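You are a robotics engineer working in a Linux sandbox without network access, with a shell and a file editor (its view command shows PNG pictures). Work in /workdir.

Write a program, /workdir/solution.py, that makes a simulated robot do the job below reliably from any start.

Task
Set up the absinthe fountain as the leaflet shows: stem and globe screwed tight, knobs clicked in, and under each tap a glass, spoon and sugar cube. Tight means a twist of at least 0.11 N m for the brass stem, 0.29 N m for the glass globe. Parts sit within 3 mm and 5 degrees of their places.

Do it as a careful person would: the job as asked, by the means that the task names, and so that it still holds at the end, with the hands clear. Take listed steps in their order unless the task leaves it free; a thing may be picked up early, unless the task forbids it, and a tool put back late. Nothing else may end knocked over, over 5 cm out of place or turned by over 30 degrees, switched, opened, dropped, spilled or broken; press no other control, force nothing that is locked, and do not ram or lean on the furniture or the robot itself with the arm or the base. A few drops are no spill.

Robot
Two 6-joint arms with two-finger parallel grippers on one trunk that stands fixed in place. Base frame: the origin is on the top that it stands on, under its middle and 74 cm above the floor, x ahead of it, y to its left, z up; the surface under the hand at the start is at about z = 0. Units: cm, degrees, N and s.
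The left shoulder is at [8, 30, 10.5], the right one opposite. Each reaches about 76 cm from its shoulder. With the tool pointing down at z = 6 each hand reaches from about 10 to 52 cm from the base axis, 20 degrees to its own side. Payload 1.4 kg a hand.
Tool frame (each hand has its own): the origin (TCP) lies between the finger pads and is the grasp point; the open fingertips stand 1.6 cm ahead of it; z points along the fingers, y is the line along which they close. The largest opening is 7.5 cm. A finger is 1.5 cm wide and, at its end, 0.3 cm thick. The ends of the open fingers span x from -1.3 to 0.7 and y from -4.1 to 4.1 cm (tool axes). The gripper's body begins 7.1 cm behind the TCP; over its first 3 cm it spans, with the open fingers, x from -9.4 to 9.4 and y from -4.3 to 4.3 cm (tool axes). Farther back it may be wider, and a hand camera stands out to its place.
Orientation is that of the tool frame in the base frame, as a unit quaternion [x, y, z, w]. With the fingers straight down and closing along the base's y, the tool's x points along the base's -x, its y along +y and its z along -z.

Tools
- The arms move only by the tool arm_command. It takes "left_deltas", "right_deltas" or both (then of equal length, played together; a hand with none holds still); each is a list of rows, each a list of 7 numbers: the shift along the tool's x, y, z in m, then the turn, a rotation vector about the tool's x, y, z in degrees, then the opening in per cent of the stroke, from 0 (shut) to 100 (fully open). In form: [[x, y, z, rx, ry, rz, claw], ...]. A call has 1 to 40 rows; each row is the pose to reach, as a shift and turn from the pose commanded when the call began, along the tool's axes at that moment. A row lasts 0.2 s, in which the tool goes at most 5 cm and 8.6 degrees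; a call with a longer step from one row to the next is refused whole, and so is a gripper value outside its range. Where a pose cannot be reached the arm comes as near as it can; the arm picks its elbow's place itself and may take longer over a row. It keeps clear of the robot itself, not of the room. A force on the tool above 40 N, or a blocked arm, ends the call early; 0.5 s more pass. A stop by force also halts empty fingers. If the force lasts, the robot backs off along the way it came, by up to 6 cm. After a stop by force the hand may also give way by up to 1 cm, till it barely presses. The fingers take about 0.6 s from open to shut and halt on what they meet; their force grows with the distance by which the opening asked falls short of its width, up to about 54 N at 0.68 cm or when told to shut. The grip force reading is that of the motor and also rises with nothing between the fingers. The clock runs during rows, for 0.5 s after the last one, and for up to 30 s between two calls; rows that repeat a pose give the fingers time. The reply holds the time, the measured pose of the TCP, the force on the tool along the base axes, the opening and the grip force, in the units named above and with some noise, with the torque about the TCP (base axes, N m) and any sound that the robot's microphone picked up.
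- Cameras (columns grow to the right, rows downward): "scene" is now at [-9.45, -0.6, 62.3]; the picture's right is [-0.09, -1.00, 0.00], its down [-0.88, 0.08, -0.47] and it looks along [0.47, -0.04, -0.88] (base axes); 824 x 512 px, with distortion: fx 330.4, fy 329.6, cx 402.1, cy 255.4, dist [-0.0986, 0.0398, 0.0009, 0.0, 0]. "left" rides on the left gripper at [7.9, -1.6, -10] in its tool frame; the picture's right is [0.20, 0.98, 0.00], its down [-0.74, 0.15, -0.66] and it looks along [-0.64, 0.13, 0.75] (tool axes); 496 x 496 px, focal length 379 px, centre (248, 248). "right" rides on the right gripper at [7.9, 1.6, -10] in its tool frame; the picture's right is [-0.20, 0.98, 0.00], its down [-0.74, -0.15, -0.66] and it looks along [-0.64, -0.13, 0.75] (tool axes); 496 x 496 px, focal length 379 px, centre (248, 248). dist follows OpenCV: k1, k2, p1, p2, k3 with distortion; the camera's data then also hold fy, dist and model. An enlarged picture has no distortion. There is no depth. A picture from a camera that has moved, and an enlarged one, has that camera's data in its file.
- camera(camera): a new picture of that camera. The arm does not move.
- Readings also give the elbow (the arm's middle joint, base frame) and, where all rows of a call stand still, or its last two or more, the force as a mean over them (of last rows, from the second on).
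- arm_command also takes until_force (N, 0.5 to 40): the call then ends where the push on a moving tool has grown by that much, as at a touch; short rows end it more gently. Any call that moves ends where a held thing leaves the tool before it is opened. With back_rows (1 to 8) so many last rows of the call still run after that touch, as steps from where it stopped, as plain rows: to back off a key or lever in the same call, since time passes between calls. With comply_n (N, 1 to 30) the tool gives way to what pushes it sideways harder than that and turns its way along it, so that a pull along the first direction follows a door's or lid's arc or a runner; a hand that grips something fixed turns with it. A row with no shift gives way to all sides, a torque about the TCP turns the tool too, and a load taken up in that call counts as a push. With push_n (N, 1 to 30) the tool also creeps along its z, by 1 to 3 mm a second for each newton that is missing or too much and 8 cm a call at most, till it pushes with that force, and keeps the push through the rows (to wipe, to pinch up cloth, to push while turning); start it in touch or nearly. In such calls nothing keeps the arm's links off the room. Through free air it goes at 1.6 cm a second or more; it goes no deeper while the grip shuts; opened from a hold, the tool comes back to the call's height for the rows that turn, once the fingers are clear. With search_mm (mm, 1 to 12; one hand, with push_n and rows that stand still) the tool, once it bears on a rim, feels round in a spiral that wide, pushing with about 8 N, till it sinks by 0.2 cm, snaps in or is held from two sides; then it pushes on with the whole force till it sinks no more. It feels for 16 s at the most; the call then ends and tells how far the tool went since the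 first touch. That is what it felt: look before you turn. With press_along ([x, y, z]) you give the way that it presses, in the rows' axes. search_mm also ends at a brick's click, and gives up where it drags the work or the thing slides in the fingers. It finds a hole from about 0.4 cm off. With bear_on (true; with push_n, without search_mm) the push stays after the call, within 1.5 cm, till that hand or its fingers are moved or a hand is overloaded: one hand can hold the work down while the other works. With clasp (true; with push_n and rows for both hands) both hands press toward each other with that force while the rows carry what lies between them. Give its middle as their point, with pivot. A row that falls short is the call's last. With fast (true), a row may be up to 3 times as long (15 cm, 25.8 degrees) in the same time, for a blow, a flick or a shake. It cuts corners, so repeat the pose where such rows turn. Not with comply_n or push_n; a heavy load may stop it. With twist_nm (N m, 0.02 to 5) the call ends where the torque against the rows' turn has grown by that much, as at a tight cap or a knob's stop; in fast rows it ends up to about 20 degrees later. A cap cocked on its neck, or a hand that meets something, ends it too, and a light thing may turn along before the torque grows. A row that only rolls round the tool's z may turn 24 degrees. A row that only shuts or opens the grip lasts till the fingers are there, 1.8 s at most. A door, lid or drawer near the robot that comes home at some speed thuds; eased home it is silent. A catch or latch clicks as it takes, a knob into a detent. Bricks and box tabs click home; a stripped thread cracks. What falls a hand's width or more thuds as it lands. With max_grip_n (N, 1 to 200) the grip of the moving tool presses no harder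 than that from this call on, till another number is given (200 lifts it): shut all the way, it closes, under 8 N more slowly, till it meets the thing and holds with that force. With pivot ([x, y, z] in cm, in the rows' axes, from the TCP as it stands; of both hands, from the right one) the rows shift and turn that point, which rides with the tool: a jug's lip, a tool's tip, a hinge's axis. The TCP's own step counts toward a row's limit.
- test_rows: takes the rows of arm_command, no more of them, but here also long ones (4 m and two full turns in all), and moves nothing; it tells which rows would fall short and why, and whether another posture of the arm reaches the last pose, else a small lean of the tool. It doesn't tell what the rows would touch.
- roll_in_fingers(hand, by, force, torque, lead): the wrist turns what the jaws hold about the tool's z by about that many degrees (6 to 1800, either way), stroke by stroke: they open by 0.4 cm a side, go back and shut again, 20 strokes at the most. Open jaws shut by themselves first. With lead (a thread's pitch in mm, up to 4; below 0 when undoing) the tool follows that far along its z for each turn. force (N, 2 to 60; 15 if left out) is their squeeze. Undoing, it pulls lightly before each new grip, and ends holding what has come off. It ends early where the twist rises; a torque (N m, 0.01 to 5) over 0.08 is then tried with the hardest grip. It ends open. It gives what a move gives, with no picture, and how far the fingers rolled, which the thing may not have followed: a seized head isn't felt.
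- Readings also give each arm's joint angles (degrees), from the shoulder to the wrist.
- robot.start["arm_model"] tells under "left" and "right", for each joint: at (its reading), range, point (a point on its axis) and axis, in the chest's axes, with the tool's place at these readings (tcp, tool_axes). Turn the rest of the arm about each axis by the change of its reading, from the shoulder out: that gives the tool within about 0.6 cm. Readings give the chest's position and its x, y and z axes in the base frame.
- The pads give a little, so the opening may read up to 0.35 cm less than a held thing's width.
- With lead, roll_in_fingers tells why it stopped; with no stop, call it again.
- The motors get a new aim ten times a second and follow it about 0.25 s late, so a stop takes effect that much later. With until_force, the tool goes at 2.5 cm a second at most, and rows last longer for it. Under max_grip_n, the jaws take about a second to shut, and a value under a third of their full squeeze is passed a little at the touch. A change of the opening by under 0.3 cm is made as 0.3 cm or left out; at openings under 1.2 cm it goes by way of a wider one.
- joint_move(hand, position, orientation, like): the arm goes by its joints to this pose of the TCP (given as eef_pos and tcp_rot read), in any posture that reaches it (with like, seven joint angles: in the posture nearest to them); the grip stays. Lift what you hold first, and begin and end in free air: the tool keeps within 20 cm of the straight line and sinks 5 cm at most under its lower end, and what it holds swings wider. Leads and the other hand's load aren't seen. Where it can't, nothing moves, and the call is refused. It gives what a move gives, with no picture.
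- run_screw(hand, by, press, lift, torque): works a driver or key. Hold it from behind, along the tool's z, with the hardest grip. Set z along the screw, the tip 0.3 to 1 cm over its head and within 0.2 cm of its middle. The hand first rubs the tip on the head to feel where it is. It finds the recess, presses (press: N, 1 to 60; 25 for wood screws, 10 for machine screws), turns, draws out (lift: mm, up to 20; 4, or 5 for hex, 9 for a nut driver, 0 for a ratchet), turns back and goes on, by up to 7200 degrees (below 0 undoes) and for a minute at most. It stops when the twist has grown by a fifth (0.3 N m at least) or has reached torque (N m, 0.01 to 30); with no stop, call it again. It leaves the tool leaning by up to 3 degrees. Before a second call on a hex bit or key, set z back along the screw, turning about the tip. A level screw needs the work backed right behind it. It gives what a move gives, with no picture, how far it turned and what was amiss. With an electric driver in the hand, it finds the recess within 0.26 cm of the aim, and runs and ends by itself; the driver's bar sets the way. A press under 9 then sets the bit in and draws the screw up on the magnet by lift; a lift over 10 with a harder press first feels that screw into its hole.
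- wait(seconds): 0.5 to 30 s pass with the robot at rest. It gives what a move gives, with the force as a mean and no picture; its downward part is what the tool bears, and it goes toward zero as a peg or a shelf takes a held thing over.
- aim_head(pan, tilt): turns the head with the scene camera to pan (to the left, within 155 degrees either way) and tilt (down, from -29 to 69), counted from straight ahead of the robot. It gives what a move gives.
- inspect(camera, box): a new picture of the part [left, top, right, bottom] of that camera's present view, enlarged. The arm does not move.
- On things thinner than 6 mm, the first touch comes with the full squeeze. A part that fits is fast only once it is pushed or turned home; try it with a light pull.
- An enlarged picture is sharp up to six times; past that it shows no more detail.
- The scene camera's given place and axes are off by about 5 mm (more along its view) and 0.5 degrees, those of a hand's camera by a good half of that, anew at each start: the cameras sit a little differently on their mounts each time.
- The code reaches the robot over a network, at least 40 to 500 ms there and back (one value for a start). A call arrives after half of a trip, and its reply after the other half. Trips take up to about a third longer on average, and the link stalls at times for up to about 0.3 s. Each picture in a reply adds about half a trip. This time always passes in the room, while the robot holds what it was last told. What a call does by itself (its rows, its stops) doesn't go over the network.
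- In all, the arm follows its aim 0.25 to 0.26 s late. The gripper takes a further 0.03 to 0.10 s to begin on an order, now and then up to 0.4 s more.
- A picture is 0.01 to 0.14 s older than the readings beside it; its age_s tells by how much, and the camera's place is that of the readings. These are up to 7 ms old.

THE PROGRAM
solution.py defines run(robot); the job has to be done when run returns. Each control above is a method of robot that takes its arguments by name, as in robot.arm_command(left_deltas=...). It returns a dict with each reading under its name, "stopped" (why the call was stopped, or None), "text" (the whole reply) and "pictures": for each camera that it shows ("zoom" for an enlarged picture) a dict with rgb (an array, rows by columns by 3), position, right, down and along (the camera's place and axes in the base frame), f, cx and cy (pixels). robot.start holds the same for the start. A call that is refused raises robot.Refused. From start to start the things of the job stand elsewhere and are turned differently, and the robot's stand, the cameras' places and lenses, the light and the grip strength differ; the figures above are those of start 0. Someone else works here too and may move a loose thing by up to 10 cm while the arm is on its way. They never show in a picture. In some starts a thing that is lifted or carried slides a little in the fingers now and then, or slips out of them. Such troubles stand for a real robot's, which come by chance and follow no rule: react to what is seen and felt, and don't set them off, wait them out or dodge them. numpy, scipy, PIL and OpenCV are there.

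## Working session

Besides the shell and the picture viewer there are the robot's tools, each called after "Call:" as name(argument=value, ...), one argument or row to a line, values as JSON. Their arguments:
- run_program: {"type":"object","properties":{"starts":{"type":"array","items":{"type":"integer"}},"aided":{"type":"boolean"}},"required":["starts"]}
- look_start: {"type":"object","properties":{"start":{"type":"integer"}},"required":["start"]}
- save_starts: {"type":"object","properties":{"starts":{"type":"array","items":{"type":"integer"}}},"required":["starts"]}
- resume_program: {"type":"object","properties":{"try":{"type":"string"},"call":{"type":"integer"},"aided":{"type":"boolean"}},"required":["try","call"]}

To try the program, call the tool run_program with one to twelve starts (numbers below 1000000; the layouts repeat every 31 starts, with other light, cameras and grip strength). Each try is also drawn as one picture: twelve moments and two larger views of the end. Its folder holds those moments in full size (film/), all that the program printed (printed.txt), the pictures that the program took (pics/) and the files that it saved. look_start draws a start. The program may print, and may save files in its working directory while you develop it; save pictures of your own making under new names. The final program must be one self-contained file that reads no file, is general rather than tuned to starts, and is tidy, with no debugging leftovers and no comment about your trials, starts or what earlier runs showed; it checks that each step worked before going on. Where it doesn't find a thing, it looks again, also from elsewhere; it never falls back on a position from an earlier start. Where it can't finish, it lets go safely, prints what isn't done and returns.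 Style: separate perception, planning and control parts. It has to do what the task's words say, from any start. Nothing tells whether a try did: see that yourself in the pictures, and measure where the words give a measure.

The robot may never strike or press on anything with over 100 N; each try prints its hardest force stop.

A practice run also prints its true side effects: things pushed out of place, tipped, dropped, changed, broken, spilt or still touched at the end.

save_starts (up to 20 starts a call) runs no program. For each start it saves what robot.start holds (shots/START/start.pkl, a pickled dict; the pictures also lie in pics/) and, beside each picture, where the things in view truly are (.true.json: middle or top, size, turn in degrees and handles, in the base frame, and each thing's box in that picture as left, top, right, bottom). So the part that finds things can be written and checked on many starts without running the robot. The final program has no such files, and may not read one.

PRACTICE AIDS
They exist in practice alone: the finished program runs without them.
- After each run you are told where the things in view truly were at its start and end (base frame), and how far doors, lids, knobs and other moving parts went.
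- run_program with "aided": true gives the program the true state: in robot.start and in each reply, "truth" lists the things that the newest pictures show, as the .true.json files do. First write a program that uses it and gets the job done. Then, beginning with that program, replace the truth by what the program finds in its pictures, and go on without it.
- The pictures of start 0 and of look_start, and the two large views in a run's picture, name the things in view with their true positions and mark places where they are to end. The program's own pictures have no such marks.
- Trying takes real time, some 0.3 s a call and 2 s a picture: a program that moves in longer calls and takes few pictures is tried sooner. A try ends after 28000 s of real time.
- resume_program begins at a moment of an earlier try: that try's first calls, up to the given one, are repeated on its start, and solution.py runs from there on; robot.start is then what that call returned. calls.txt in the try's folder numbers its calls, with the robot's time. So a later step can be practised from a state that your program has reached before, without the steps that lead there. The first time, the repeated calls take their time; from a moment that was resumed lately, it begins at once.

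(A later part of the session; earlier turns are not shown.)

```bash
cd /workdir && ls && wc -l src/*.py && cat build.py && cat exp/hj.py && cat resume.txt 2>/dev/null
```

```text
build.py
data
dev.py
exp
lg.sh
mont.py
pics
py
runs
shots
show_truth.py
solution.py
src
start0
    18 src/00_head.py
    99 src/10_geometry.py
   396 src/20_shapes.py
   363 src/30_vision.py
   162 src/35_search.py
   157 src/40_arm.py
   146 src/45_room.py
   286 src/47_grasps.py
   124 src/48_places.py
   209 src/50_rig.py
   145 src/52_scout.py
   338 src/55_hands.py
   274 src/60_job.py
    87 src/kin0.py
  2804 total
"""build.py [extra files]: solution.py = sources (+ development extras)"""
import glob,sys
open('/workdir/solution.py','w').write(''.join(open(f).read() for f in sorted(glob.glob('/workdir/src/[0-9]*.py'))+sys.argv[1:]))

# ---- development harness ----
import pickle,os,time,sys,traceback,types
np.set_printoptions(precision=2,suppress=True,linewidth=200)
KIND={'marble base':'base','brass stem':'stem','brass crossarm':'crossarm','green tap knob':'knob','absinthe glass':'glass','glass globe':'globe','brass lid':'lid','slotted spoon':'spoon','sugar cube':'cube'}
def log(*a,**k): print(f'[{SPY.n}]',*a,file=open('log.txt','a'),**k)
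def say(*a): print(f'[{SPY.n}]',*a); log(*a)
class Spy:
    def __init__(s,robot): s.r=robot; s.start=robot.start; s.Refused=robot.Refused; s.n=0; s.truth=[]; s.last=robot.start; s.head=[]; s.base=None
    def __getattr__(s,name):
        if name.startswith('__'): raise AttributeError(name)
        def f(**k):
            s.n+=1; r=getattr(s.r,name)(**k); s.last=r
            if r.get('truth'):
                s.truth=r['truth']
                if k.get('camera')=='scene': s.head=r['truth']
                s.base=next((np.array(t['centre']) for t in s.truth if 'marble' in t['name']),s.base)
            if r.get('stopped'): log('stopped:',r['stopped'])
            x=[l for l in r.get('text','').split('\n') if l and not l.startswith(('left_','right_','left joints','right joints','stops so','chest','head','time','stopped'))]
            if x and name=='arm_command': log('NOTE',x)
            return r
        return f
def draw(view,things,others=()):
    im=view.rgb.copy()
    for th in things:
        t=Trace(view,th,list(others)+list(things),300)
        if len(t):
            for p,r in zip(view.project(t.points())[0]-.5,t.rim): cv2.circle(im,(int(p[0]*16),int(p[1]*16)),11,(0,255,255) if r else (255,0,255),-1,cv2.LINE_AA,4)
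    return im
_Fit=Fit; SPY=None; JOB=None
class Fit(_Fit):
    quiet=False
    def __init__(s,pairs,others=(),*a,**k):
        before={id(t):t.pose for _,t in pairs}; t0=time.process_time()
        super().__init__(pairs,others,*a,**k)
        if SPY is None or Fit.quiet or not pairs: return
        views=list({id(v):v for v,_ in pairs}.values()); os.makedirs('fits',exist_ok=True)
        if not os.path.exists(f'fits/{SPY.n:04d}.jpg'):
            ims=[draw(v,[t for w,t in pairs if w is v],s.others) for v in views[:3]]; h=max(i.shape[0] for i in ims)
            cv2.imwrite(f'fits/{SPY.n:04d}.jpg',np.hstack([np.pad(i,((0,h-i.shape[0]),(0,0),(0,0))) for i in ims])[...,::-1],[1,80])
        things=list({id(t):t for _,t in pairs}.values())
        log(f'   fit {time.process_time()-t0:.1f}s',*[f"{t.kind} {'/'.join('%.2f'%s.support(t,v) for v in views)} mv {gap(before[id(t)],t.pose)[0]:.2f},{gap(before[id(t)],t.pose)[1]:.1f};" for t in things],*[f'tool {to_twist(inverse(a.frame.expected)@a.frame.pose)*[1,1,1,57,57,57]}' for a in JOB.rig.arms if a.frame in s.frames])
_agreement=agreement
def agreement(views,thing,others):
    r=_agreement(views,thing,others); log(f'      agree {thing.kind} {r[0]:.2f} seen {r[1]:.2f}'); return r
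_revise=revise
def revise(views,thing,others,spread):
    p0=thing.pose; tr=truth_of(thing)
    if tr is not None:
        os.makedirs('smp',exist_ok=True); keep=[(v.rgb,v._blurred,v._slopes) for v in views]
        for v in views: v.rgb,v._blurred,v._slopes=cv2.imencode('.jpg',v.rgb,[1,96,cv2.IMWRITE_JPEG_SAMPLING_FACTOR,cv2.IMWRITE_JPEG_SAMPLING_FACTOR_444])[1],{},{}
        class P(pickle.Pickler):
            def persistent_id(s,o): return next((k for k,v in SHAPES.items() if v is o),None) if isinstance(o,Shape) else None
        P(open(f'smp/{SPY.n:04d}_{others.index(thing):02d}_{thing.kind}.pkl','wb')).dump((views,thing,others,spread,tr,held(thing)))
        for v,k in zip(views,keep): v.rgb,v._blurred,v._slopes=k
    Fit.quiet=True; r=_revise(views,thing,others,spread); Fit.quiet=False; g=gap(p0,thing.pose)
    if held(thing) or g[0]>0 or r[0]<0.5: log(f'    revise {thing.kind} {r[0]:.2f} seen {r[1]:.2f}',f'MOVED {g[0]:.2f},{g[1]:.1f}' if g[0]>0 else '',f'est-true {thing.middle-tr}' if tr is not None else '',*[f'w {a.width}' for a in JOB.rig.arms if a.held is thing])
    return r
def held(thing): return any(a.held is thing for a in JOB.rig.arms)
def truth_of(thing):
    c=[np.array(t['centre']) for t in SPY.truth+SPY.head if KIND.get(t['name'])==thing.kind and norm(t['centre']-thing.middle)<2.5]
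    if not c or SPY.base is None: return None
    return c[0]+(JOB.base.position-SPY.base)*[1,1,0]
def wrap_method(cls,name,before=None,after=None):
    old=getattr(cls,name)
    def f(s,*a,**k):
        if before: before(s,*a,**k)
        r=old(s,*a,**k)
        if after: after(s,r,*a,**k)
        return r
    setattr(cls,name,f)
def brief(x):
    if isinstance(x,Thing): return f'{x.kind}{x.middle.round(1)}'
    if isinstance(x,Arm): return x.name
    if isinstance(x,Hold): return f'{x.arm.name} tilt {180-lean(x.grasp):.0f} at {x.grasp[:3,3].round(1)}'
    if isinstance(x,(int,float)): return f'{x:.2f}'
    if isinstance(x,Goal): return f'goal{x.pose[:3,3].round(1)}'
    return ''
for _n in 'close_views calibrate reach take carry line_up lower feel_in let_go set_down swing click screw tighten park rise'.split():
    wrap_method(Hands,_n,lambda s,*a,_n=_n,**k: log(_n,*map(brief,a)))
def _ease(s,r,arm,q,*a,**k): log('      ease F',r.get(arm.name+'_mean force',r[arm.name+'_contact_force']),'M',r[arm.name+'_torque'],'tcp',arm.present()[:3,3],'yaw %.1f'%heading(arm.present()[:3,1]))
wrap_method(Rig,'ease',None,_ease)
def _q(s,*a,**k): Fit.quiet=True
def _ex(s,r,thing,known): Fit.quiet=False; log(f'   cand {thing.kind} {r:.2f}',thing.middle.round(1))
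wrap_method(Sight,'examine',_q,_ex)
def save(name):
    os.makedirs('ck',exist_ok=True); r=JOB.rig.robot; JOB.rig.robot=None; pickle.dump((SPY.n,JOB),open(f'ck/{name}.pkl','wb')); JOB.rig.robot=r
def _start(s,place): save(f'{SPY.n:04d}'); log('== PLACE',place and place.kind,f'cpu {time.process_time():.0f}')
wrap_method(Job,'find_all',_start)
wrap_method(Job,'look_again',lambda s: say('look again',s.scout.missing()),lambda s,r: say('still missing',s.scout.missing()))
def true_errors():
    b=[t for t in SPY.head if 'marble' in t['name']]
    if not b: return {}
    b=b[0]; yaw=b['yaw']+180*round(wrap(heading(JOB.base.pose[:3,0])-b['yaw'])/180); B=shift(*b['centre'][:2],0)@rot_z(yaw); out={}
    for p in JOB.places:
        want=apply(p.pose,SHAPES[p.kind].bounds.mean(0)*[0,1,1]); c=[(norm(apply(inverse(B),t['centre'])-want),i,t) for i,t in enumerate(SPY.head) if KIND.get(t['name'])==p.kind]
        if p.thing and c:
            t=min(c)[2]; out[p]=f"{(apply(inverse(B),t['centre'])-want).round(2)}"+(f"{wrap(t['yaw']-yaw,90):.1f}" if len(TURNS[p.kind])<5 else '')+f"t{t['tilt']:.0f}"
    return out
def _rev(s,r,arm=None):
    tr=true_errors(); L=[]
    for p in s.places:
        if p.thing:
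            c,P=p.carrier(s.base); m=SHAPES[p.kind].bounds.mean(0); d=apply(inverse(s.base.pose),apply(p.thing.pose,m))-apply(p.pose,m)
            L.append(f"{p.kind}{'' if p.done else '!'} {d.round(2)}{p.error(s.base)[1]:.1f}"+(f' TRUE {tr[p]}' if p in tr else ''))
    log('REVIEW',*L,sep='\n        ')
wrap_method(Job,'review',None,_rev)
wrap_method(Job,'examine',lambda s,p: say('examine',p.kind),lambda s,r,p: say('  ->',p.done,np.round(p.error(s.base),2),true_errors().get(p)))
wrap_method(Hands,'shut_on',None,lambda s,r,t,h: log('   width',h.arm.width))
wrap_method(Job,'fill',None,lambda s,r,p: print(f'{p.kind}@{SPY.n}',end=' '))
def _rec(s,e):
    tb=e.__traceback__; w=[]
    while tb: w+=[tb.tb_frame.f_code.co_name]*(tb.tb_frame.f_code.co_name!='f'); tb=tb.tb_next
    say('  ^ at','>'.join(w[1:])); log('SETBACK',e); save(f'{SPY.n:04d}x')
wrap_method(Job,'recover',_rec)
_m=types.ModuleType('sol'); sys.modules['sol']=_m
for _n,_v in list(globals().items()):
    if isinstance(_v,type) and _v.__module__==__name__: _v.__module__='sol'; setattr(_m,_v.__name__,_v)
def run(robot):
    global SPY,JOB
    SPY=Spy(robot); t0=time.time()
    try:
        if robot.start['time_s']>0:
            SPY.n,JOB=pickle.load(open('/workdir/runs/'+open('/workdir/resume.txt').read().strip(),'rb')); JOB.rig.robot=SPY; JOB.rig._note(robot.start)
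        else:
            JOB=Job(SPY); JOB.rig.park_both()
        JOB.run()
    except Exception as e:
        print('CRASH',''.join(traceback.format_exc().splitlines(True)[-7:])); log(traceback.format_exc()); save('crash')
    print(f'\nEND calls {SPY.n} real {time.time()-t0:.0f}s cpu {time.process_time():.0f}s sim {SPY.last.get("time_s")}')
```

```bash
cd /workdir && python build.py exp/hj.py && python -m pyflakes solution.py 2>/dev/null | head; cat src/60_job.py
```

```text
# ------------------------------------------------------------------------------------------------
# The job
# ------------------------------------------------------------------------------------------------

TIGHT = {"stem": 0.3, "globe": 0.5}   # wrist readings in N m; these leave room for the joints' friction
PATIENCE = 8                          # setbacks at one place before giving up
STAGINGS = 4                          # rounds of moving parts to where they can be reached


class Job:
    """Follows the leaflet, checks each step, and goes back to whatever is not right."""

    def __init__(self, robot):
        self.rig = Rig(robot)
        self.scout = Scout(self.rig)
        self.base, self.things = self.scout.base, self.scout.things
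        self.planner = Planner(self.rig.arms, self.things, self.rig.head_pose[:3, 3])
        self.hands = Hands(self.rig, self.planner, self.base)
        self.places, self.last_seen = leaflet_places(), {}
        self.stagings, self.snaps_before = STAGINGS, {}

    def run(self):
        """A part that is in its place but cannot be put quite right does not hold up the later steps."""
        setbacks = collections.Counter()
        while True:
            place = next((place for place in self.places
                          if not place.done and not (place.thing and setbacks[place] >= PATIENCE)), None)
            if setbacks[place] >= PATIENCE:
                break
            try:
                self.find_all(place)
                if place:
                    self.fill(place)
                elif self.finish():
                    break
            except Setback as setback:
                print(f"Setback: {setback}")
                setbacks[place] += 1
                self.recover(setback)
        self.wind_up()

    # Finding

    def find_all(self, place):
        """Makes sure that the parts are known, at least those for this place."""
        if self.base not in self.things:
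            self.scout.find_base()
            self.scout.survey(LEAST)
            self.last_seen = dict.fromkeys(self.scout.missing(), self.base.position)
        if self.last_seen or (place and place.kind in self.scout.missing()):
            self.look_again()
        if not len(self.planner.table):
            self.planner.mark_out()
        if place and not place.thing and not self.loose(place.kind):
            raise Setback(f"no {place.kind} was found")

    def look_again(self):
        """Looks for missing parts near where they were, then all round, then from above with the hands."""
        scout, hands, places = self.scout, self.hands, self.last_seen
        self.last_seen = {}
        for parked in (False, True):
            for kind in set(scout.missing()) & set(places):
                for arm in self.rig.arms if parked else ():
                    hands.rise(arm, 8 * (norm(arm.q - PARKED) > 8))
                    hands.park(arm)
                self.rig.face(places[kind])
                scout.gather(scout.head_sight(self.rig.pan), [kind], around(places[kind], 15), True)
        if scout.missing():
            scout.survey(scout.missing(), True)
        for spot in scout.blind_spots(next(iter(places.values()), self.base.position))[:14]:
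            if not scout.missing():
                break
            arm = min(self.rig.arms, key=lambda arm: norm(arm.foot[:3, 3] - spot))
            hands.bring_out(arm, self.base)
            for posture in self.planner.viewpoints(arm, spot)[:1]:
                hands.travel(arm, posture, opening=OPENING)
                scout.gather(scout.hand_sight(arm), scout.missing(), around(spot, 22), True)

    def loose(self, kind):
        return [thing for thing in self.scout.all(kind) if all(place.thing is not thing for place in self.places)]

    def guides(self, place):
        """What the cameras go by near a place: the base, the stem and what the part rests on."""
        near = dict.fromkeys([self.places[0], place.under])
        return [self.base] + [other.thing for other in near if other and other is not place and other.thing]

    # The steps

    def fill(self, place):
        """Does what is still to do at a place, or at a like one that is better done first."""
        if place.thing is None:
            free = [other for other in self.places if other.kind == place.kind and other.thing is None]
            held = [arm.held for arm in self.rig.arms if arm.held]
            if held and held[0].kind != place.kind:
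                return self.put_aside(held[0])
            if self.stagings and not held:
                self.stage()
            _, thing, place, *_ = rehearse(self.planner, self.base, held or self.loose(place.kind), free)
            self.snaps_before[place] = self.rig.snaps
            arm = self.insert(thing, place)
        elif place.kind not in (*TIGHT, "knob"):
            arm = self.adjust(place)
        if place.kind in TIGHT:
            arm = self.hands.screw(place.thing, TIGHT[place.kind], self.guides(place))
            place.seat(place.thing, self.base)
        elif place.kind == "knob":
            arm = self.hands.click(place.thing, self.guides(place))
            if self.rig.snaps == self.snaps_before[place]:
                raise Setback("the knob has not clicked")
            place.seat(place.thing, self.base)
        place.done = True
        for each in self.rig.arms:
            each.snags.clear()
        self.review(arm)
        if not place.done:
            raise Setback(f"the {place.kind} is not quite in its place")

    def stage(self):
        """Moves the parts that would be out of reach when their turn comes."""
        while self.stagings:
            self.stagings -= 1
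            free = [place for place in self.places if place.thing is None]
            things = [thing for kind in PARTS for thing in self.loose(kind)]
            moves = 0
            for thing, spots in hemmed_in(self.planner, self.base, things, free):
                if self.planner.route(thing, spots):
                    self.hands.set_down(*self.hands.bring(thing, spots))
                    moves += 1
            self.stagings *= moves > 0

    def insert(self, thing, place):
        """Brings a part to its place and leaves it there, not yet turned or pushed home."""
        hands, guides = self.hands, self.guides(place)
        arm, goal = hands.bring(thing, place.goal(self.base))
        if place.kind in TIGHT:
            hands.line_up(arm, goal, 1.15, guides)
            hands.feel_in(arm, goal, 0.75, 0.25)
        elif place.kind == "crossarm":
            hands.line_up(arm, goal, 4.5, guides)
            hands.lower(arm, goal, 3.3)
            hands.feel_in(arm, goal, 3.0, 0.15)
        elif place.kind == "knob":
            place.under.thing.frame.reset(spread=FREEDOM["crossarm"])
            hands.line_up(arm, goal, 1.7, guides, 0.05)
            for height in (1.2, 0.7, 0.2):
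                hands.lower(arm, goal, height)
        else:
            hands.line_up(arm, goal, 1.1 if place.kind == "lid" else 0.7, guides)
            hands.lower(arm, goal, 0.03 if place.kind == "glass" else 0.1)
        try:
            hands.let_go(arm)
        finally:
            if not arm.held:
                place.seat(thing, self.base, 0.15 * (place.kind in (*TIGHT, "knob")))
        return arm

    def adjust(self, place):
        """Puts right a part that is nearly in its place."""
        hands, thing, guides = self.hands, place.thing, self.guides(place)
        knobs = [other.thing for other in self.places if other.kind == "knob" and other.done]
        if place.kind == "crossarm" and knobs:
            return hands.swing(thing, knobs, guides + [thing])
        hold, goal = hands.hold_on([thing])[1], place.goal(self.base)
        goal = goal.only(np.argmin([gap(thing.pose, pose)[1] for pose in goal.poses]))
        try:
            hands.take(thing, hold, 0.6, guides)
            hands.set_down(hold.arm, goal, guides, 0.1)
        finally:
            if hold.arm.held:
                place.thing = None
            elif thing.frame.parent is None:
                place.seat(thing, self.base)
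        return hold.arm

    def put_aside(self, thing):
        stops = self.planner.stops(thing, Goal(thing.pose))[0][:100]
        self.hands.set_down(*self.hands.bring(thing, Goal(stops[:, None] @ TURNS[thing.kind])))

    # Checking

    def review(self, arm=None):
        """Measures the base and the parts on it anew, and notes which are not in their places."""
        rig, base = self.rig, self.base
        filled = [place for place in self.places if place.thing]
        parts = [place.thing for place in filled]
        rig.face(base.position)
        frame = rig.head_frame()
        views = [rig.head_view(frame, np.vstack([thing.corners() for thing in [base] + parts]))]
        views += [rig.hand_view(arm)] if arm else []
        stand(base, base.pose, 0.3, 2)
        for place in filled:
            place.thing.frame.reset(spread=scatter(FREEDOM[place.kind]) / 6)
        self.hands.look(arm or rig.arms[0], [base] + parts, views)
        self.scout.fix_base()
        self.hands.confirm(base, views)
        doubtful = []
        for place in filled:
            frame = place.thing.frame
            before = frame.pose, frame.covariance
            borne, seen = revise(views, place.thing, self.things, scatter(FREEDOM[place.kind]))
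            if (borne < 0.35 and seen > 0.6) or not place.is_right(base, self.places):
                doubtful.append(place)
                frame.reset(*before)
        for place in doubtful:
            self.examine(place)

    def examine(self, place):
        """Settles by a close look whether a part is in its place."""
        thing, spread = place.thing, scatter(FREEDOM[place.kind])
        views = self.hands.close_views(thing, [guide for guide in self.guides(place) if guide.kind != "spoon"])
        thing.frame.reset(spread=spread / 3)
        Fit([(view, thing) for view in views], self.things)
        borne, seen = revise(views, thing, self.things, spread)
        if borne < 0.3 and seen > 0.6:
            raise Lost(thing)
        place.done = place.done and place.is_right(self.base, self.places)

    def finish(self):
        """Whether a last look, with the hands out of the way, finds nothing new to put right."""
        done = [place for place in self.places if place.done]
        for arm in self.rig.arms:
            self.hands.park(arm)
        self.review()
        return all(place.done for place in done)

    # Setbacks

    def recover(self, setback):
        """Gets the hands clear after a setback, and forgets what is not where it was."""
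        try:
            if isinstance(setback, Lost):
                self.forget(setback.thing)
            for arm in self.rig.arms:
                self.rig.relax(arm)
                if arm.held and arm.width < arm.grip.width / 2:
                    self.forget(arm.held)
                    arm.held = None
                if arm.held:
                    self.hands.rise(arm, 3)
                    self.hands.look_in_hand(arm)
                elif arm.engaged:
                    self.hands.let_go(arm)
                elif arm.snags and norm(arm.q - PARKED) > 8:
                    self.hands.rise(arm, 3)
        except Setback as further:
            print(f"Setback: {further}")

    def forget(self, thing):
        self.stagings = STAGINGS
        if thing is self.base:
            return self.scout.find_base()
        self.last_seen[thing.kind] = thing.middle
        self.things.remove(thing)
        for place in self.places:
            if place.thing is thing:
                place.thing, place.done = None, False

    def wind_up(self):
        """Lets go safely, takes the hands away and says what is not done."""
        for arm in self.rig.arms:
            with contextlib.suppress(Setback):
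                if arm.held:
                    self.put_aside(arm.held)
                self.hands.park(arm)
        undone = [place.kind for place in self.places if not place.done]
        print("Not done: " + ", ".join(undone) if undone else "The fountain is set up.")


def run(robot):
    job = Job(robot)
    job.rig.park_both()
    job.run()
```

```bash
cd /workdir && cat src/55_hands.py
```

```text
# ------------------------------------------------------------------------------------------------
# Control: looking, taking, carrying and letting go
# ------------------------------------------------------------------------------------------------

def slip(pose, slide, turn):
    """Covariance of a pose in the tool frame for a thing that may have slid and turned between the pads."""
    return scatter((slide, slide / 3, slide, turn / 3, turn, turn / 3), inverse(pose))


def far_apart(postures, count):
    """Some of the postures: a middling one, then each as far from those before as can be."""
    chosen = []
    for _ in range(min(count, len(postures))):
        apart = [norm(postures - q) for q in chosen] or [-norm(postures - postures.mean(0))]
        chosen.append(postures[np.min(apart, 0).argmax()])
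    return chosen


class Hands:
    """Moves things about, steered by the cameras."""

    def __init__(self, rig, planner, base):
        self.rig, self.planner, self.things, self.base = rig, planner, planner.things, base
        self.calibrated = set()

    # Looking

    def views(self, arm, points):
        """New views of some points: the head's, enlarged round them, and the hand's."""
        rig = self.rig
        rig.face(points.mean(0))
        views = [rig.head_view(rig.head_frame(), points), rig.hand_view(arm)]
        return [view for view in views if view]

    def look(self, arm, wanted, views):
        """Fits the wanted things, and with them the hand's true pose, to the views."""
        arm.loosen()
        arm.lens.reset(spread=(0.02, 0.05))
        fit = Fit([(view, thing) for view in views for thing in wanted], self.things)
        arm.learn()
        arm.lens.reset(arm.lens.expected)
        for frame in fit.frames:
            if any(thing.frame.rides_on(frame) for thing in wanted) and frame is not arm.frame:
                frame.reset(spread=frame.posterior + 0.002 * frame.covariance)
        return fit

    def calibrate(self, arm, landmark):
        """Finds the hand camera's place from the fingers, and the arm's errors from views of a landmark."""
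        q = self.planner.viewpoints(arm, self.base.middle)
        if len(q) >= 20:
            landmark = self.base
        else:
            q = self.planner.viewpoints(arm, landmark.middle)
            stand(landmark, landmark.pose, 0.3, 3)
        fingers = []
        for posture in far_apart(q, 5):
            self.travel(arm, posture, opening=OPENING)
            arm.lens.reset(arm.lens.pose, (0.3, 0.25))
            view = self.rig.hand_view(arm)
            view.blockers = [arm.palm]
            if Fit([(view, arm.fingers())]).traces:
                fingers.append(to_twist(inverse(arm.mount) @ arm.lens.pose))
            arm.lens.reset(arm.mount @ from_twist(np.median(fingers or [np.zeros(6)], 0)))
            view.blockers += [arm.fingers()] + self.rig.other(arm).body()
            self.look(arm, [landmark], [view] if landmark is self.base else self.views(arm, landmark.corners()))
        self.calibrated.add(arm)

    def look_in_hand(self, arm, guides=(), points=None):
        """Finds how the held thing sits in the fingers, among the things that guide it."""
        thing, frame = arm.held, arm.held.frame
        if arm.width < arm.grip.width / 2:
            raise Setback(f"the {thing.kind} has left the hand")
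        views = self.views(arm, thing.corners() if points is None else points)
        frame.reset(spread=frame.covariance + slip(frame.pose, 0.03, 0.4))
        self.look(arm, [*guides, thing], views)
        if guides:
            self.confirm(self.base, views)
        borne, seen = revise(views, thing, self.things, slip(frame.pose, 0.3, 5))
        if borne < 0.3 and seen > 1:
            raise Setback(f"the {thing.kind} is not seen in the hand")

    def close_views(self, thing, guides):
        """Enlarged views of a part on the fountain from two sides, by a hand's camera."""
        options = {arm: self.planner.viewpoints(arm, thing.middle, thing) for arm in self.rig.arms}
        arm = max(options, key=lambda arm: min(len(options[arm]), 20) + 5 * (norm(arm.q - PARKED) > 8))
        self.bring_out(arm, self.base)
        views = []
        for posture in far_apart(options[arm], 2):
            self.travel(arm, posture, opening=OPENING)
            self.look(arm, guides, [self.rig.hand_view(arm)])
            views += [view.detach() for view in [self.rig.hand_view(arm, thing.corners(), 2.5)] if view]
        return views

    def confirm(self, thing, views, least=0.4):
        """Makes sure that views which take in a thing show it where it is thought to be."""
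        borne, seen = agreement(views, thing, self.things)
        if seen > 0.25 and borne < least:
            raise Lost(thing)

    # Moving

    def travel(self, arm, goal, level=False, opening=None, pace=1.0):
        """Goes to a posture by a clear way; `level` keeps the held thing upright where it can."""
        load = upright = None
        width = arm.width if arm.held else max(arm.width, opening or 0)
        if arm.held:
            load = apply(arm.held.frame.pose, arm.held.shape.skin)
            upright = arm.held.frame.pose[:3, 2] if level else None
        search = functools.partial(self.planner.space(arm, arm.held, False).path, arm.q, goal, width, load)
        legs = search(upright) or (search() if level else None)
        if legs is None:
            arm.snags.append(goal)
            raise Setback(f"the {arm.name} arm has no clear way")
        self.rig.follow(arm, legs, pace, 3, opening)

    def park(self, arm):
        if norm(arm.q - PARKED) > 8:
            self.travel(arm, PARKED)

    def bring_out(self, arm, thing):
        """Makes an arm ready to work on a thing."""
        self.park(self.rig.other(arm))
        if arm not in self.calibrated:
            self.calibrate(arm, thing)

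    def rise(self, arm, height):
        """Lifts the hand straight up by this much, or as far as that leads into the clear."""
        q = arm.solve(shift(0, 0, np.arange(0, height + 0.1, 0.5)) @ arm.present())
        load = arm.held and apply(arm.held.frame.pose, arm.held.shape.skin)
        gaps = self.planner.space(arm, arm.held, False).clearance(q, arm.width, load)
        free = np.append(gaps >= min(gaps[0] - 0.3, 1), False).argmin()
        if free > 1 and joint_room(q[1]) > 0:
            self.rig.follow(arm, [q[:free]], 0.3)

    def reach(self, thing, hold, guides=()):
        """Brings the open fingers round a thing."""
        arm, grip, grasp = hold
        self.travel(arm, arm.solve(thing.pose @ grasp @ shift(0, 0, -grip.back)), opening=grip.opening)
        arm.grip = grip
        if thing.frame.parent is None:
            stand(thing, thing.pose, 0.4, 5)
        if self.look(arm, [*guides, thing], self.views(arm, thing.corners())).support(thing) < 0.55:
            raise Lost(thing)
        self.rig.glide(arm, thing.pose @ grasp @ shift(0, 0, -grip.back / 2))
        arm.engaged = True
        self.rig.glide(arm, thing.pose @ grasp, 0.25, 0.1)

    def shut_on(self, thing, hold):
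        arm, grip, _ = hold
        self.rig.grip(arm, 0, grip.force)
        if abs(arm.width - grip.width + 0.15) > 0.45:
            raise Setback(f"the fingers shut to {arm.width} cm, which is not the {thing.kind}'s width")

    def take(self, thing, hold, lift=LIFT + 0.4, guides=()):
        """Takes a thing and lifts it."""
        arm = hold.arm
        self.reach(thing, hold, guides)
        self.shut_on(thing, hold)
        arm.held, arm.source = thing, thing.pose
        pose = inverse(arm.present()) @ thing.pose
        thing.frame.parent = arm.frame
        thing.frame.reset(pose, slip(pose, 0.15, 3))
        self.rig.glide(arm, shift(0, 0, lift) @ arm.present(), within=0.4)
        self.look_in_hand(arm)

    def carry(self, arm, goal):
        """Carries the held thing to above the handiest of a goal's poses, and returns that one."""
        thing = arm.held
        grasp = inverse(thing.frame.pose)
        costs = self.planner.goal_costs(self.planner.space(arm, thing), arm.grip, goal, grasp[None], True)[0]
        if np.isinf(costs).all():
            raise Setback(f"the {thing.kind} cannot be put in place as it is held")
        goal = goal.only(costs.argmin())
        level = thing.kind == "glass" and lean(thing.pose) < 20
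        self.travel(arm, arm.solve(shift(0, 0, goal.lift) @ goal.pose @ grasp), level, pace=0.7)
        return goal

    def line_up(self, arm, goal, height, guides, within=0.08):
        """Brings the held thing to this height straight above its goal, as the cameras show it."""
        thing = arm.held
        for attempt in range(8):
            points = np.vstack([thing.corners(), apply(goal.pose, thing.shape.corners)])
            self.look_in_hand(arm, guides, points)
            aim = shift(0, 0, height) @ goal.pose
            miss = norm((thing.position - aim[:3, 3]) * [1, 1, 0.3])
            if miss < within * (1 + attempt / 5) and gap(thing.pose, aim)[1] < 1.2 + attempt / 8:
                return
            self.rig.glide(arm, aim @ inverse(thing.frame.pose), 0.25, 0.06)
        raise Setback(f"the {thing.kind} could not be lined up")

    def lower(self, arm, goal, height):
        self.rig.glide(arm, shift(0, 0, height) @ goal.pose @ inverse(arm.held.frame.pose), 0.15, 0.08)

    def height_over(self, arm, goal):
        return arm.held.position[2] - goal.pose[2, 3]

    def feel_in(self, arm, goal, rim, enough):
        """Lowers the held thing into a close fit, circling under a light push wherever it catches."""
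        seat = goal.pose @ inverse(arm.held.frame.pose)
        self.rig.glide(arm, shift(0, 0, rim - 0.15) @ seat, 0.15)
        angles, radius, lead = np.linspace(0, 4 * np.pi, 17)[1:], 0.1, 0
        while radius < 0.6:
            before = self.height_over(arm, goal)
            if before < enough:
                return self.rig.relax(arm)
            radii = radius * np.minimum(np.minimum(angles, angles[-1] - angles) / 2, 1)
            heights = np.maximum(before - lead * angles / angles[-1], 0)
            postures = arm.solve(shift(radii * np.cos(angles), radii * np.sin(angles), heights) @ seat)
            self.rig.rows(arm, arm.pressing(postures, arm.held.position, 2), touching=True)
            sunk = before - self.height_over(arm, goal)
            radius, lead = (0.06, min(2 * sunk, 0.6)) if sunk > 0.07 else (radius + 0.12, 0)
            if sunk > 0.07 and before - sunk < rim - 0.25:
                seat = shift(0, 0, sunk - before) @ arm.present()
        raise Setback(f"the {arm.held.kind} did not go in")

    def let_go(self, arm, pose=None):
        """Opens the fingers and draws the hand back. What it held is taken to rest at `pose`."""
        if arm.held:
            stand(arm.held, arm.held.pose if pose is None else pose, 0.25, 4)
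        opening = min(OPENING, max(arm.grip.opening, arm.width + 0.8 * (arm.opening == 0)))
        self.rig.rows(arm, [self.rig.aim(arm)] * 3, np.linspace(arm.width, opening, 4)[1:])
        arm.held = None
        self.rig.glide(arm, arm.present() @ shift(0, 0, -arm.grip.back - 0.3), 0.3)
        arm.engaged = False

    def set_down(self, arm, goal, guides=(), height=0.03):
        """Lowers the held thing onto its goal and lets go."""
        self.line_up(arm, goal, 0.7, guides, 0.08 if guides else 0.4)
        self.lower(arm, goal, height)
        self.let_go(arm, goal.pose)

    def bring(self, thing, goal):
        """Carries a thing to above its goal, setting it down and taking it anew where that is needed."""
        for _ in range(12):
            arm = next((arm for arm in self.rig.arms if arm.held is thing), None)
            route = self.planner.route(thing, goal) or self.planner.imagine(caution=-1).route(thing, goal)
            if route is None:
                break
            if arm:
                where = self.carry(arm, route.first_stop)
                if route.first_stop is goal:
                    return arm, where
                self.set_down(arm, where)
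            else:
                ready = route.hold.arm in self.calibrated
                self.bring_out(route.hold.arm, thing)
                if ready:
                    self.take(thing, route.hold)
        raise Setback(f"no way was found to bring the {thing.kind} to its place")

    def hold_on(self, things):
        """The handiest hold on one of some things that stay about where they are, its arm made ready."""
        options = [(*self.planner.hold(thing, GRIPS[thing.kind][0]), thing) for thing in things]
        _, hold, thing = min(options, key=lambda option: option[0])
        if hold is None:
            raise Setback(f"the {thing.kind} cannot be reached")
        self.bring_out(hold.arm, thing)
        return thing, hold

    def swing(self, crossarm, knobs, guides):
        """Takes the crossarm by a knob and swings it in line with the base."""
        knob, hold = self.hold_on(knobs)
        arm, base = hold.arm, self.base
        crossarm.frame.reset(spread=FREEDOM["crossarm"])
        self.reach(knob, hold, guides)
        self.rig.grip(arm, 0, 15)
        for _ in range(5):
            crossarm.frame.reset(spread=scatter((0.02, 0.02, 0.02, 0.1, 0.1, 1)))
            self.look(arm, guides, self.views(arm, crossarm.corners()))
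            back = rot_z(-heading(crossarm.frame.pose[:3, 0]))
            if gap(back, np.eye(4))[1] < 0.4:
                break
            self.rig.glide(arm, base.pose @ back @ inverse(base.pose) @ arm.present(), 0.15, 0.05)
            crossarm.frame.reset(back @ crossarm.frame.pose, FREEDOM["crossarm"])
        self.let_go(arm)
        return arm

    def click(self, knob, guides):
        """Pushes a knob home, harder and harder till it snaps."""
        hold = self.planner.push(knob)
        if hold is None:
            raise Setback("the knob cannot be pushed")
        rig, arm, hover = self.rig, hold.arm, HOVER * (hold.grip is PUSH)
        self.bring_out(arm, knob)
        self.reach(knob, hold, guides)
        touch = shift(0, 0, -hover) @ knob.pose @ hold.grasp
        if hover:
            rig.glide(arm, touch, 0.15)
        else:
            self.shut_on(knob, hold)
        q, snaps = arm.solve(touch), rig.snaps
        for force in range(8, 37, 4):
            if rig.snaps == snaps:
                rig.ease(arm, arm.pressing(q, knob.position, force))
        rig.ease(arm, q)
        if hover:
            rig.glide(arm, shift(0, 0, 2 * hover) @ touch, 0.15)
        self.let_go(arm)
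        return arm

    def screw(self, thing, torque, guides):
        """Turns a part down its thread stroke by stroke, till it holds against this torque."""
        hold, span = self.planner.stroke(thing)
        if hold is None:
            raise Setback(f"the {thing.kind} cannot be turned")
        rig, arm = self.rig, hold.arm
        self.bring_out(arm, thing)
        self.reach(thing, hold, guides)
        stroke = arm.solve(thing.pose @ rot_z(-np.linspace(0, span, span // 5 + 1)) @ hold.grasp)
        seated = False
        for _ in range(5 * 360 // span):
            self.shut_on(thing, hold)
            if not seated:
                seated = rig.rows(arm, list(stroke[1:]), touching=True, twist_nm=0.08)["stopped"]
            elif self.tighten(thing, hold, span, torque):
                self.let_go(arm)
                return arm
            else:
                seated = False
            back = stroke[norm(stroke - arm.q).argmin()::-1]
            rig.grip(arm, hold.grip.opening)
            rig.rows(arm, [*back, back[-1], back[-1]], touching=True)
        raise Setback(f"the {thing.kind} did not come tight")

    def tighten(self, thing, hold, span, torque):
        """Twists a gripped part harder and harder, without pushing it aside, till the wrist reads this torque."""
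        arm, _, grasp = hold
        axis, readings = apply(thing.pose, grasp[2, 3] * UP), [0]
        for twist in np.arange(0.3, 3.5, 0.1):
            angle = -heading((inverse(thing.pose) @ arm.present() @ inverse(grasp))[:3, 0])
            q = arm.solve(thing.pose @ rot_z(-angle) @ grasp)
            if angle > span or min(readings[-2:]) >= torque:
                break
            readings.append(self.rig.ease(arm, arm.pressing(q, axis, 5, twist))[arm.name + "_torque"][2])
        self.rig.ease(arm, arm.pressing(q, axis, 0, 0.2))
        return min(readings[-2:]) >= torque
```

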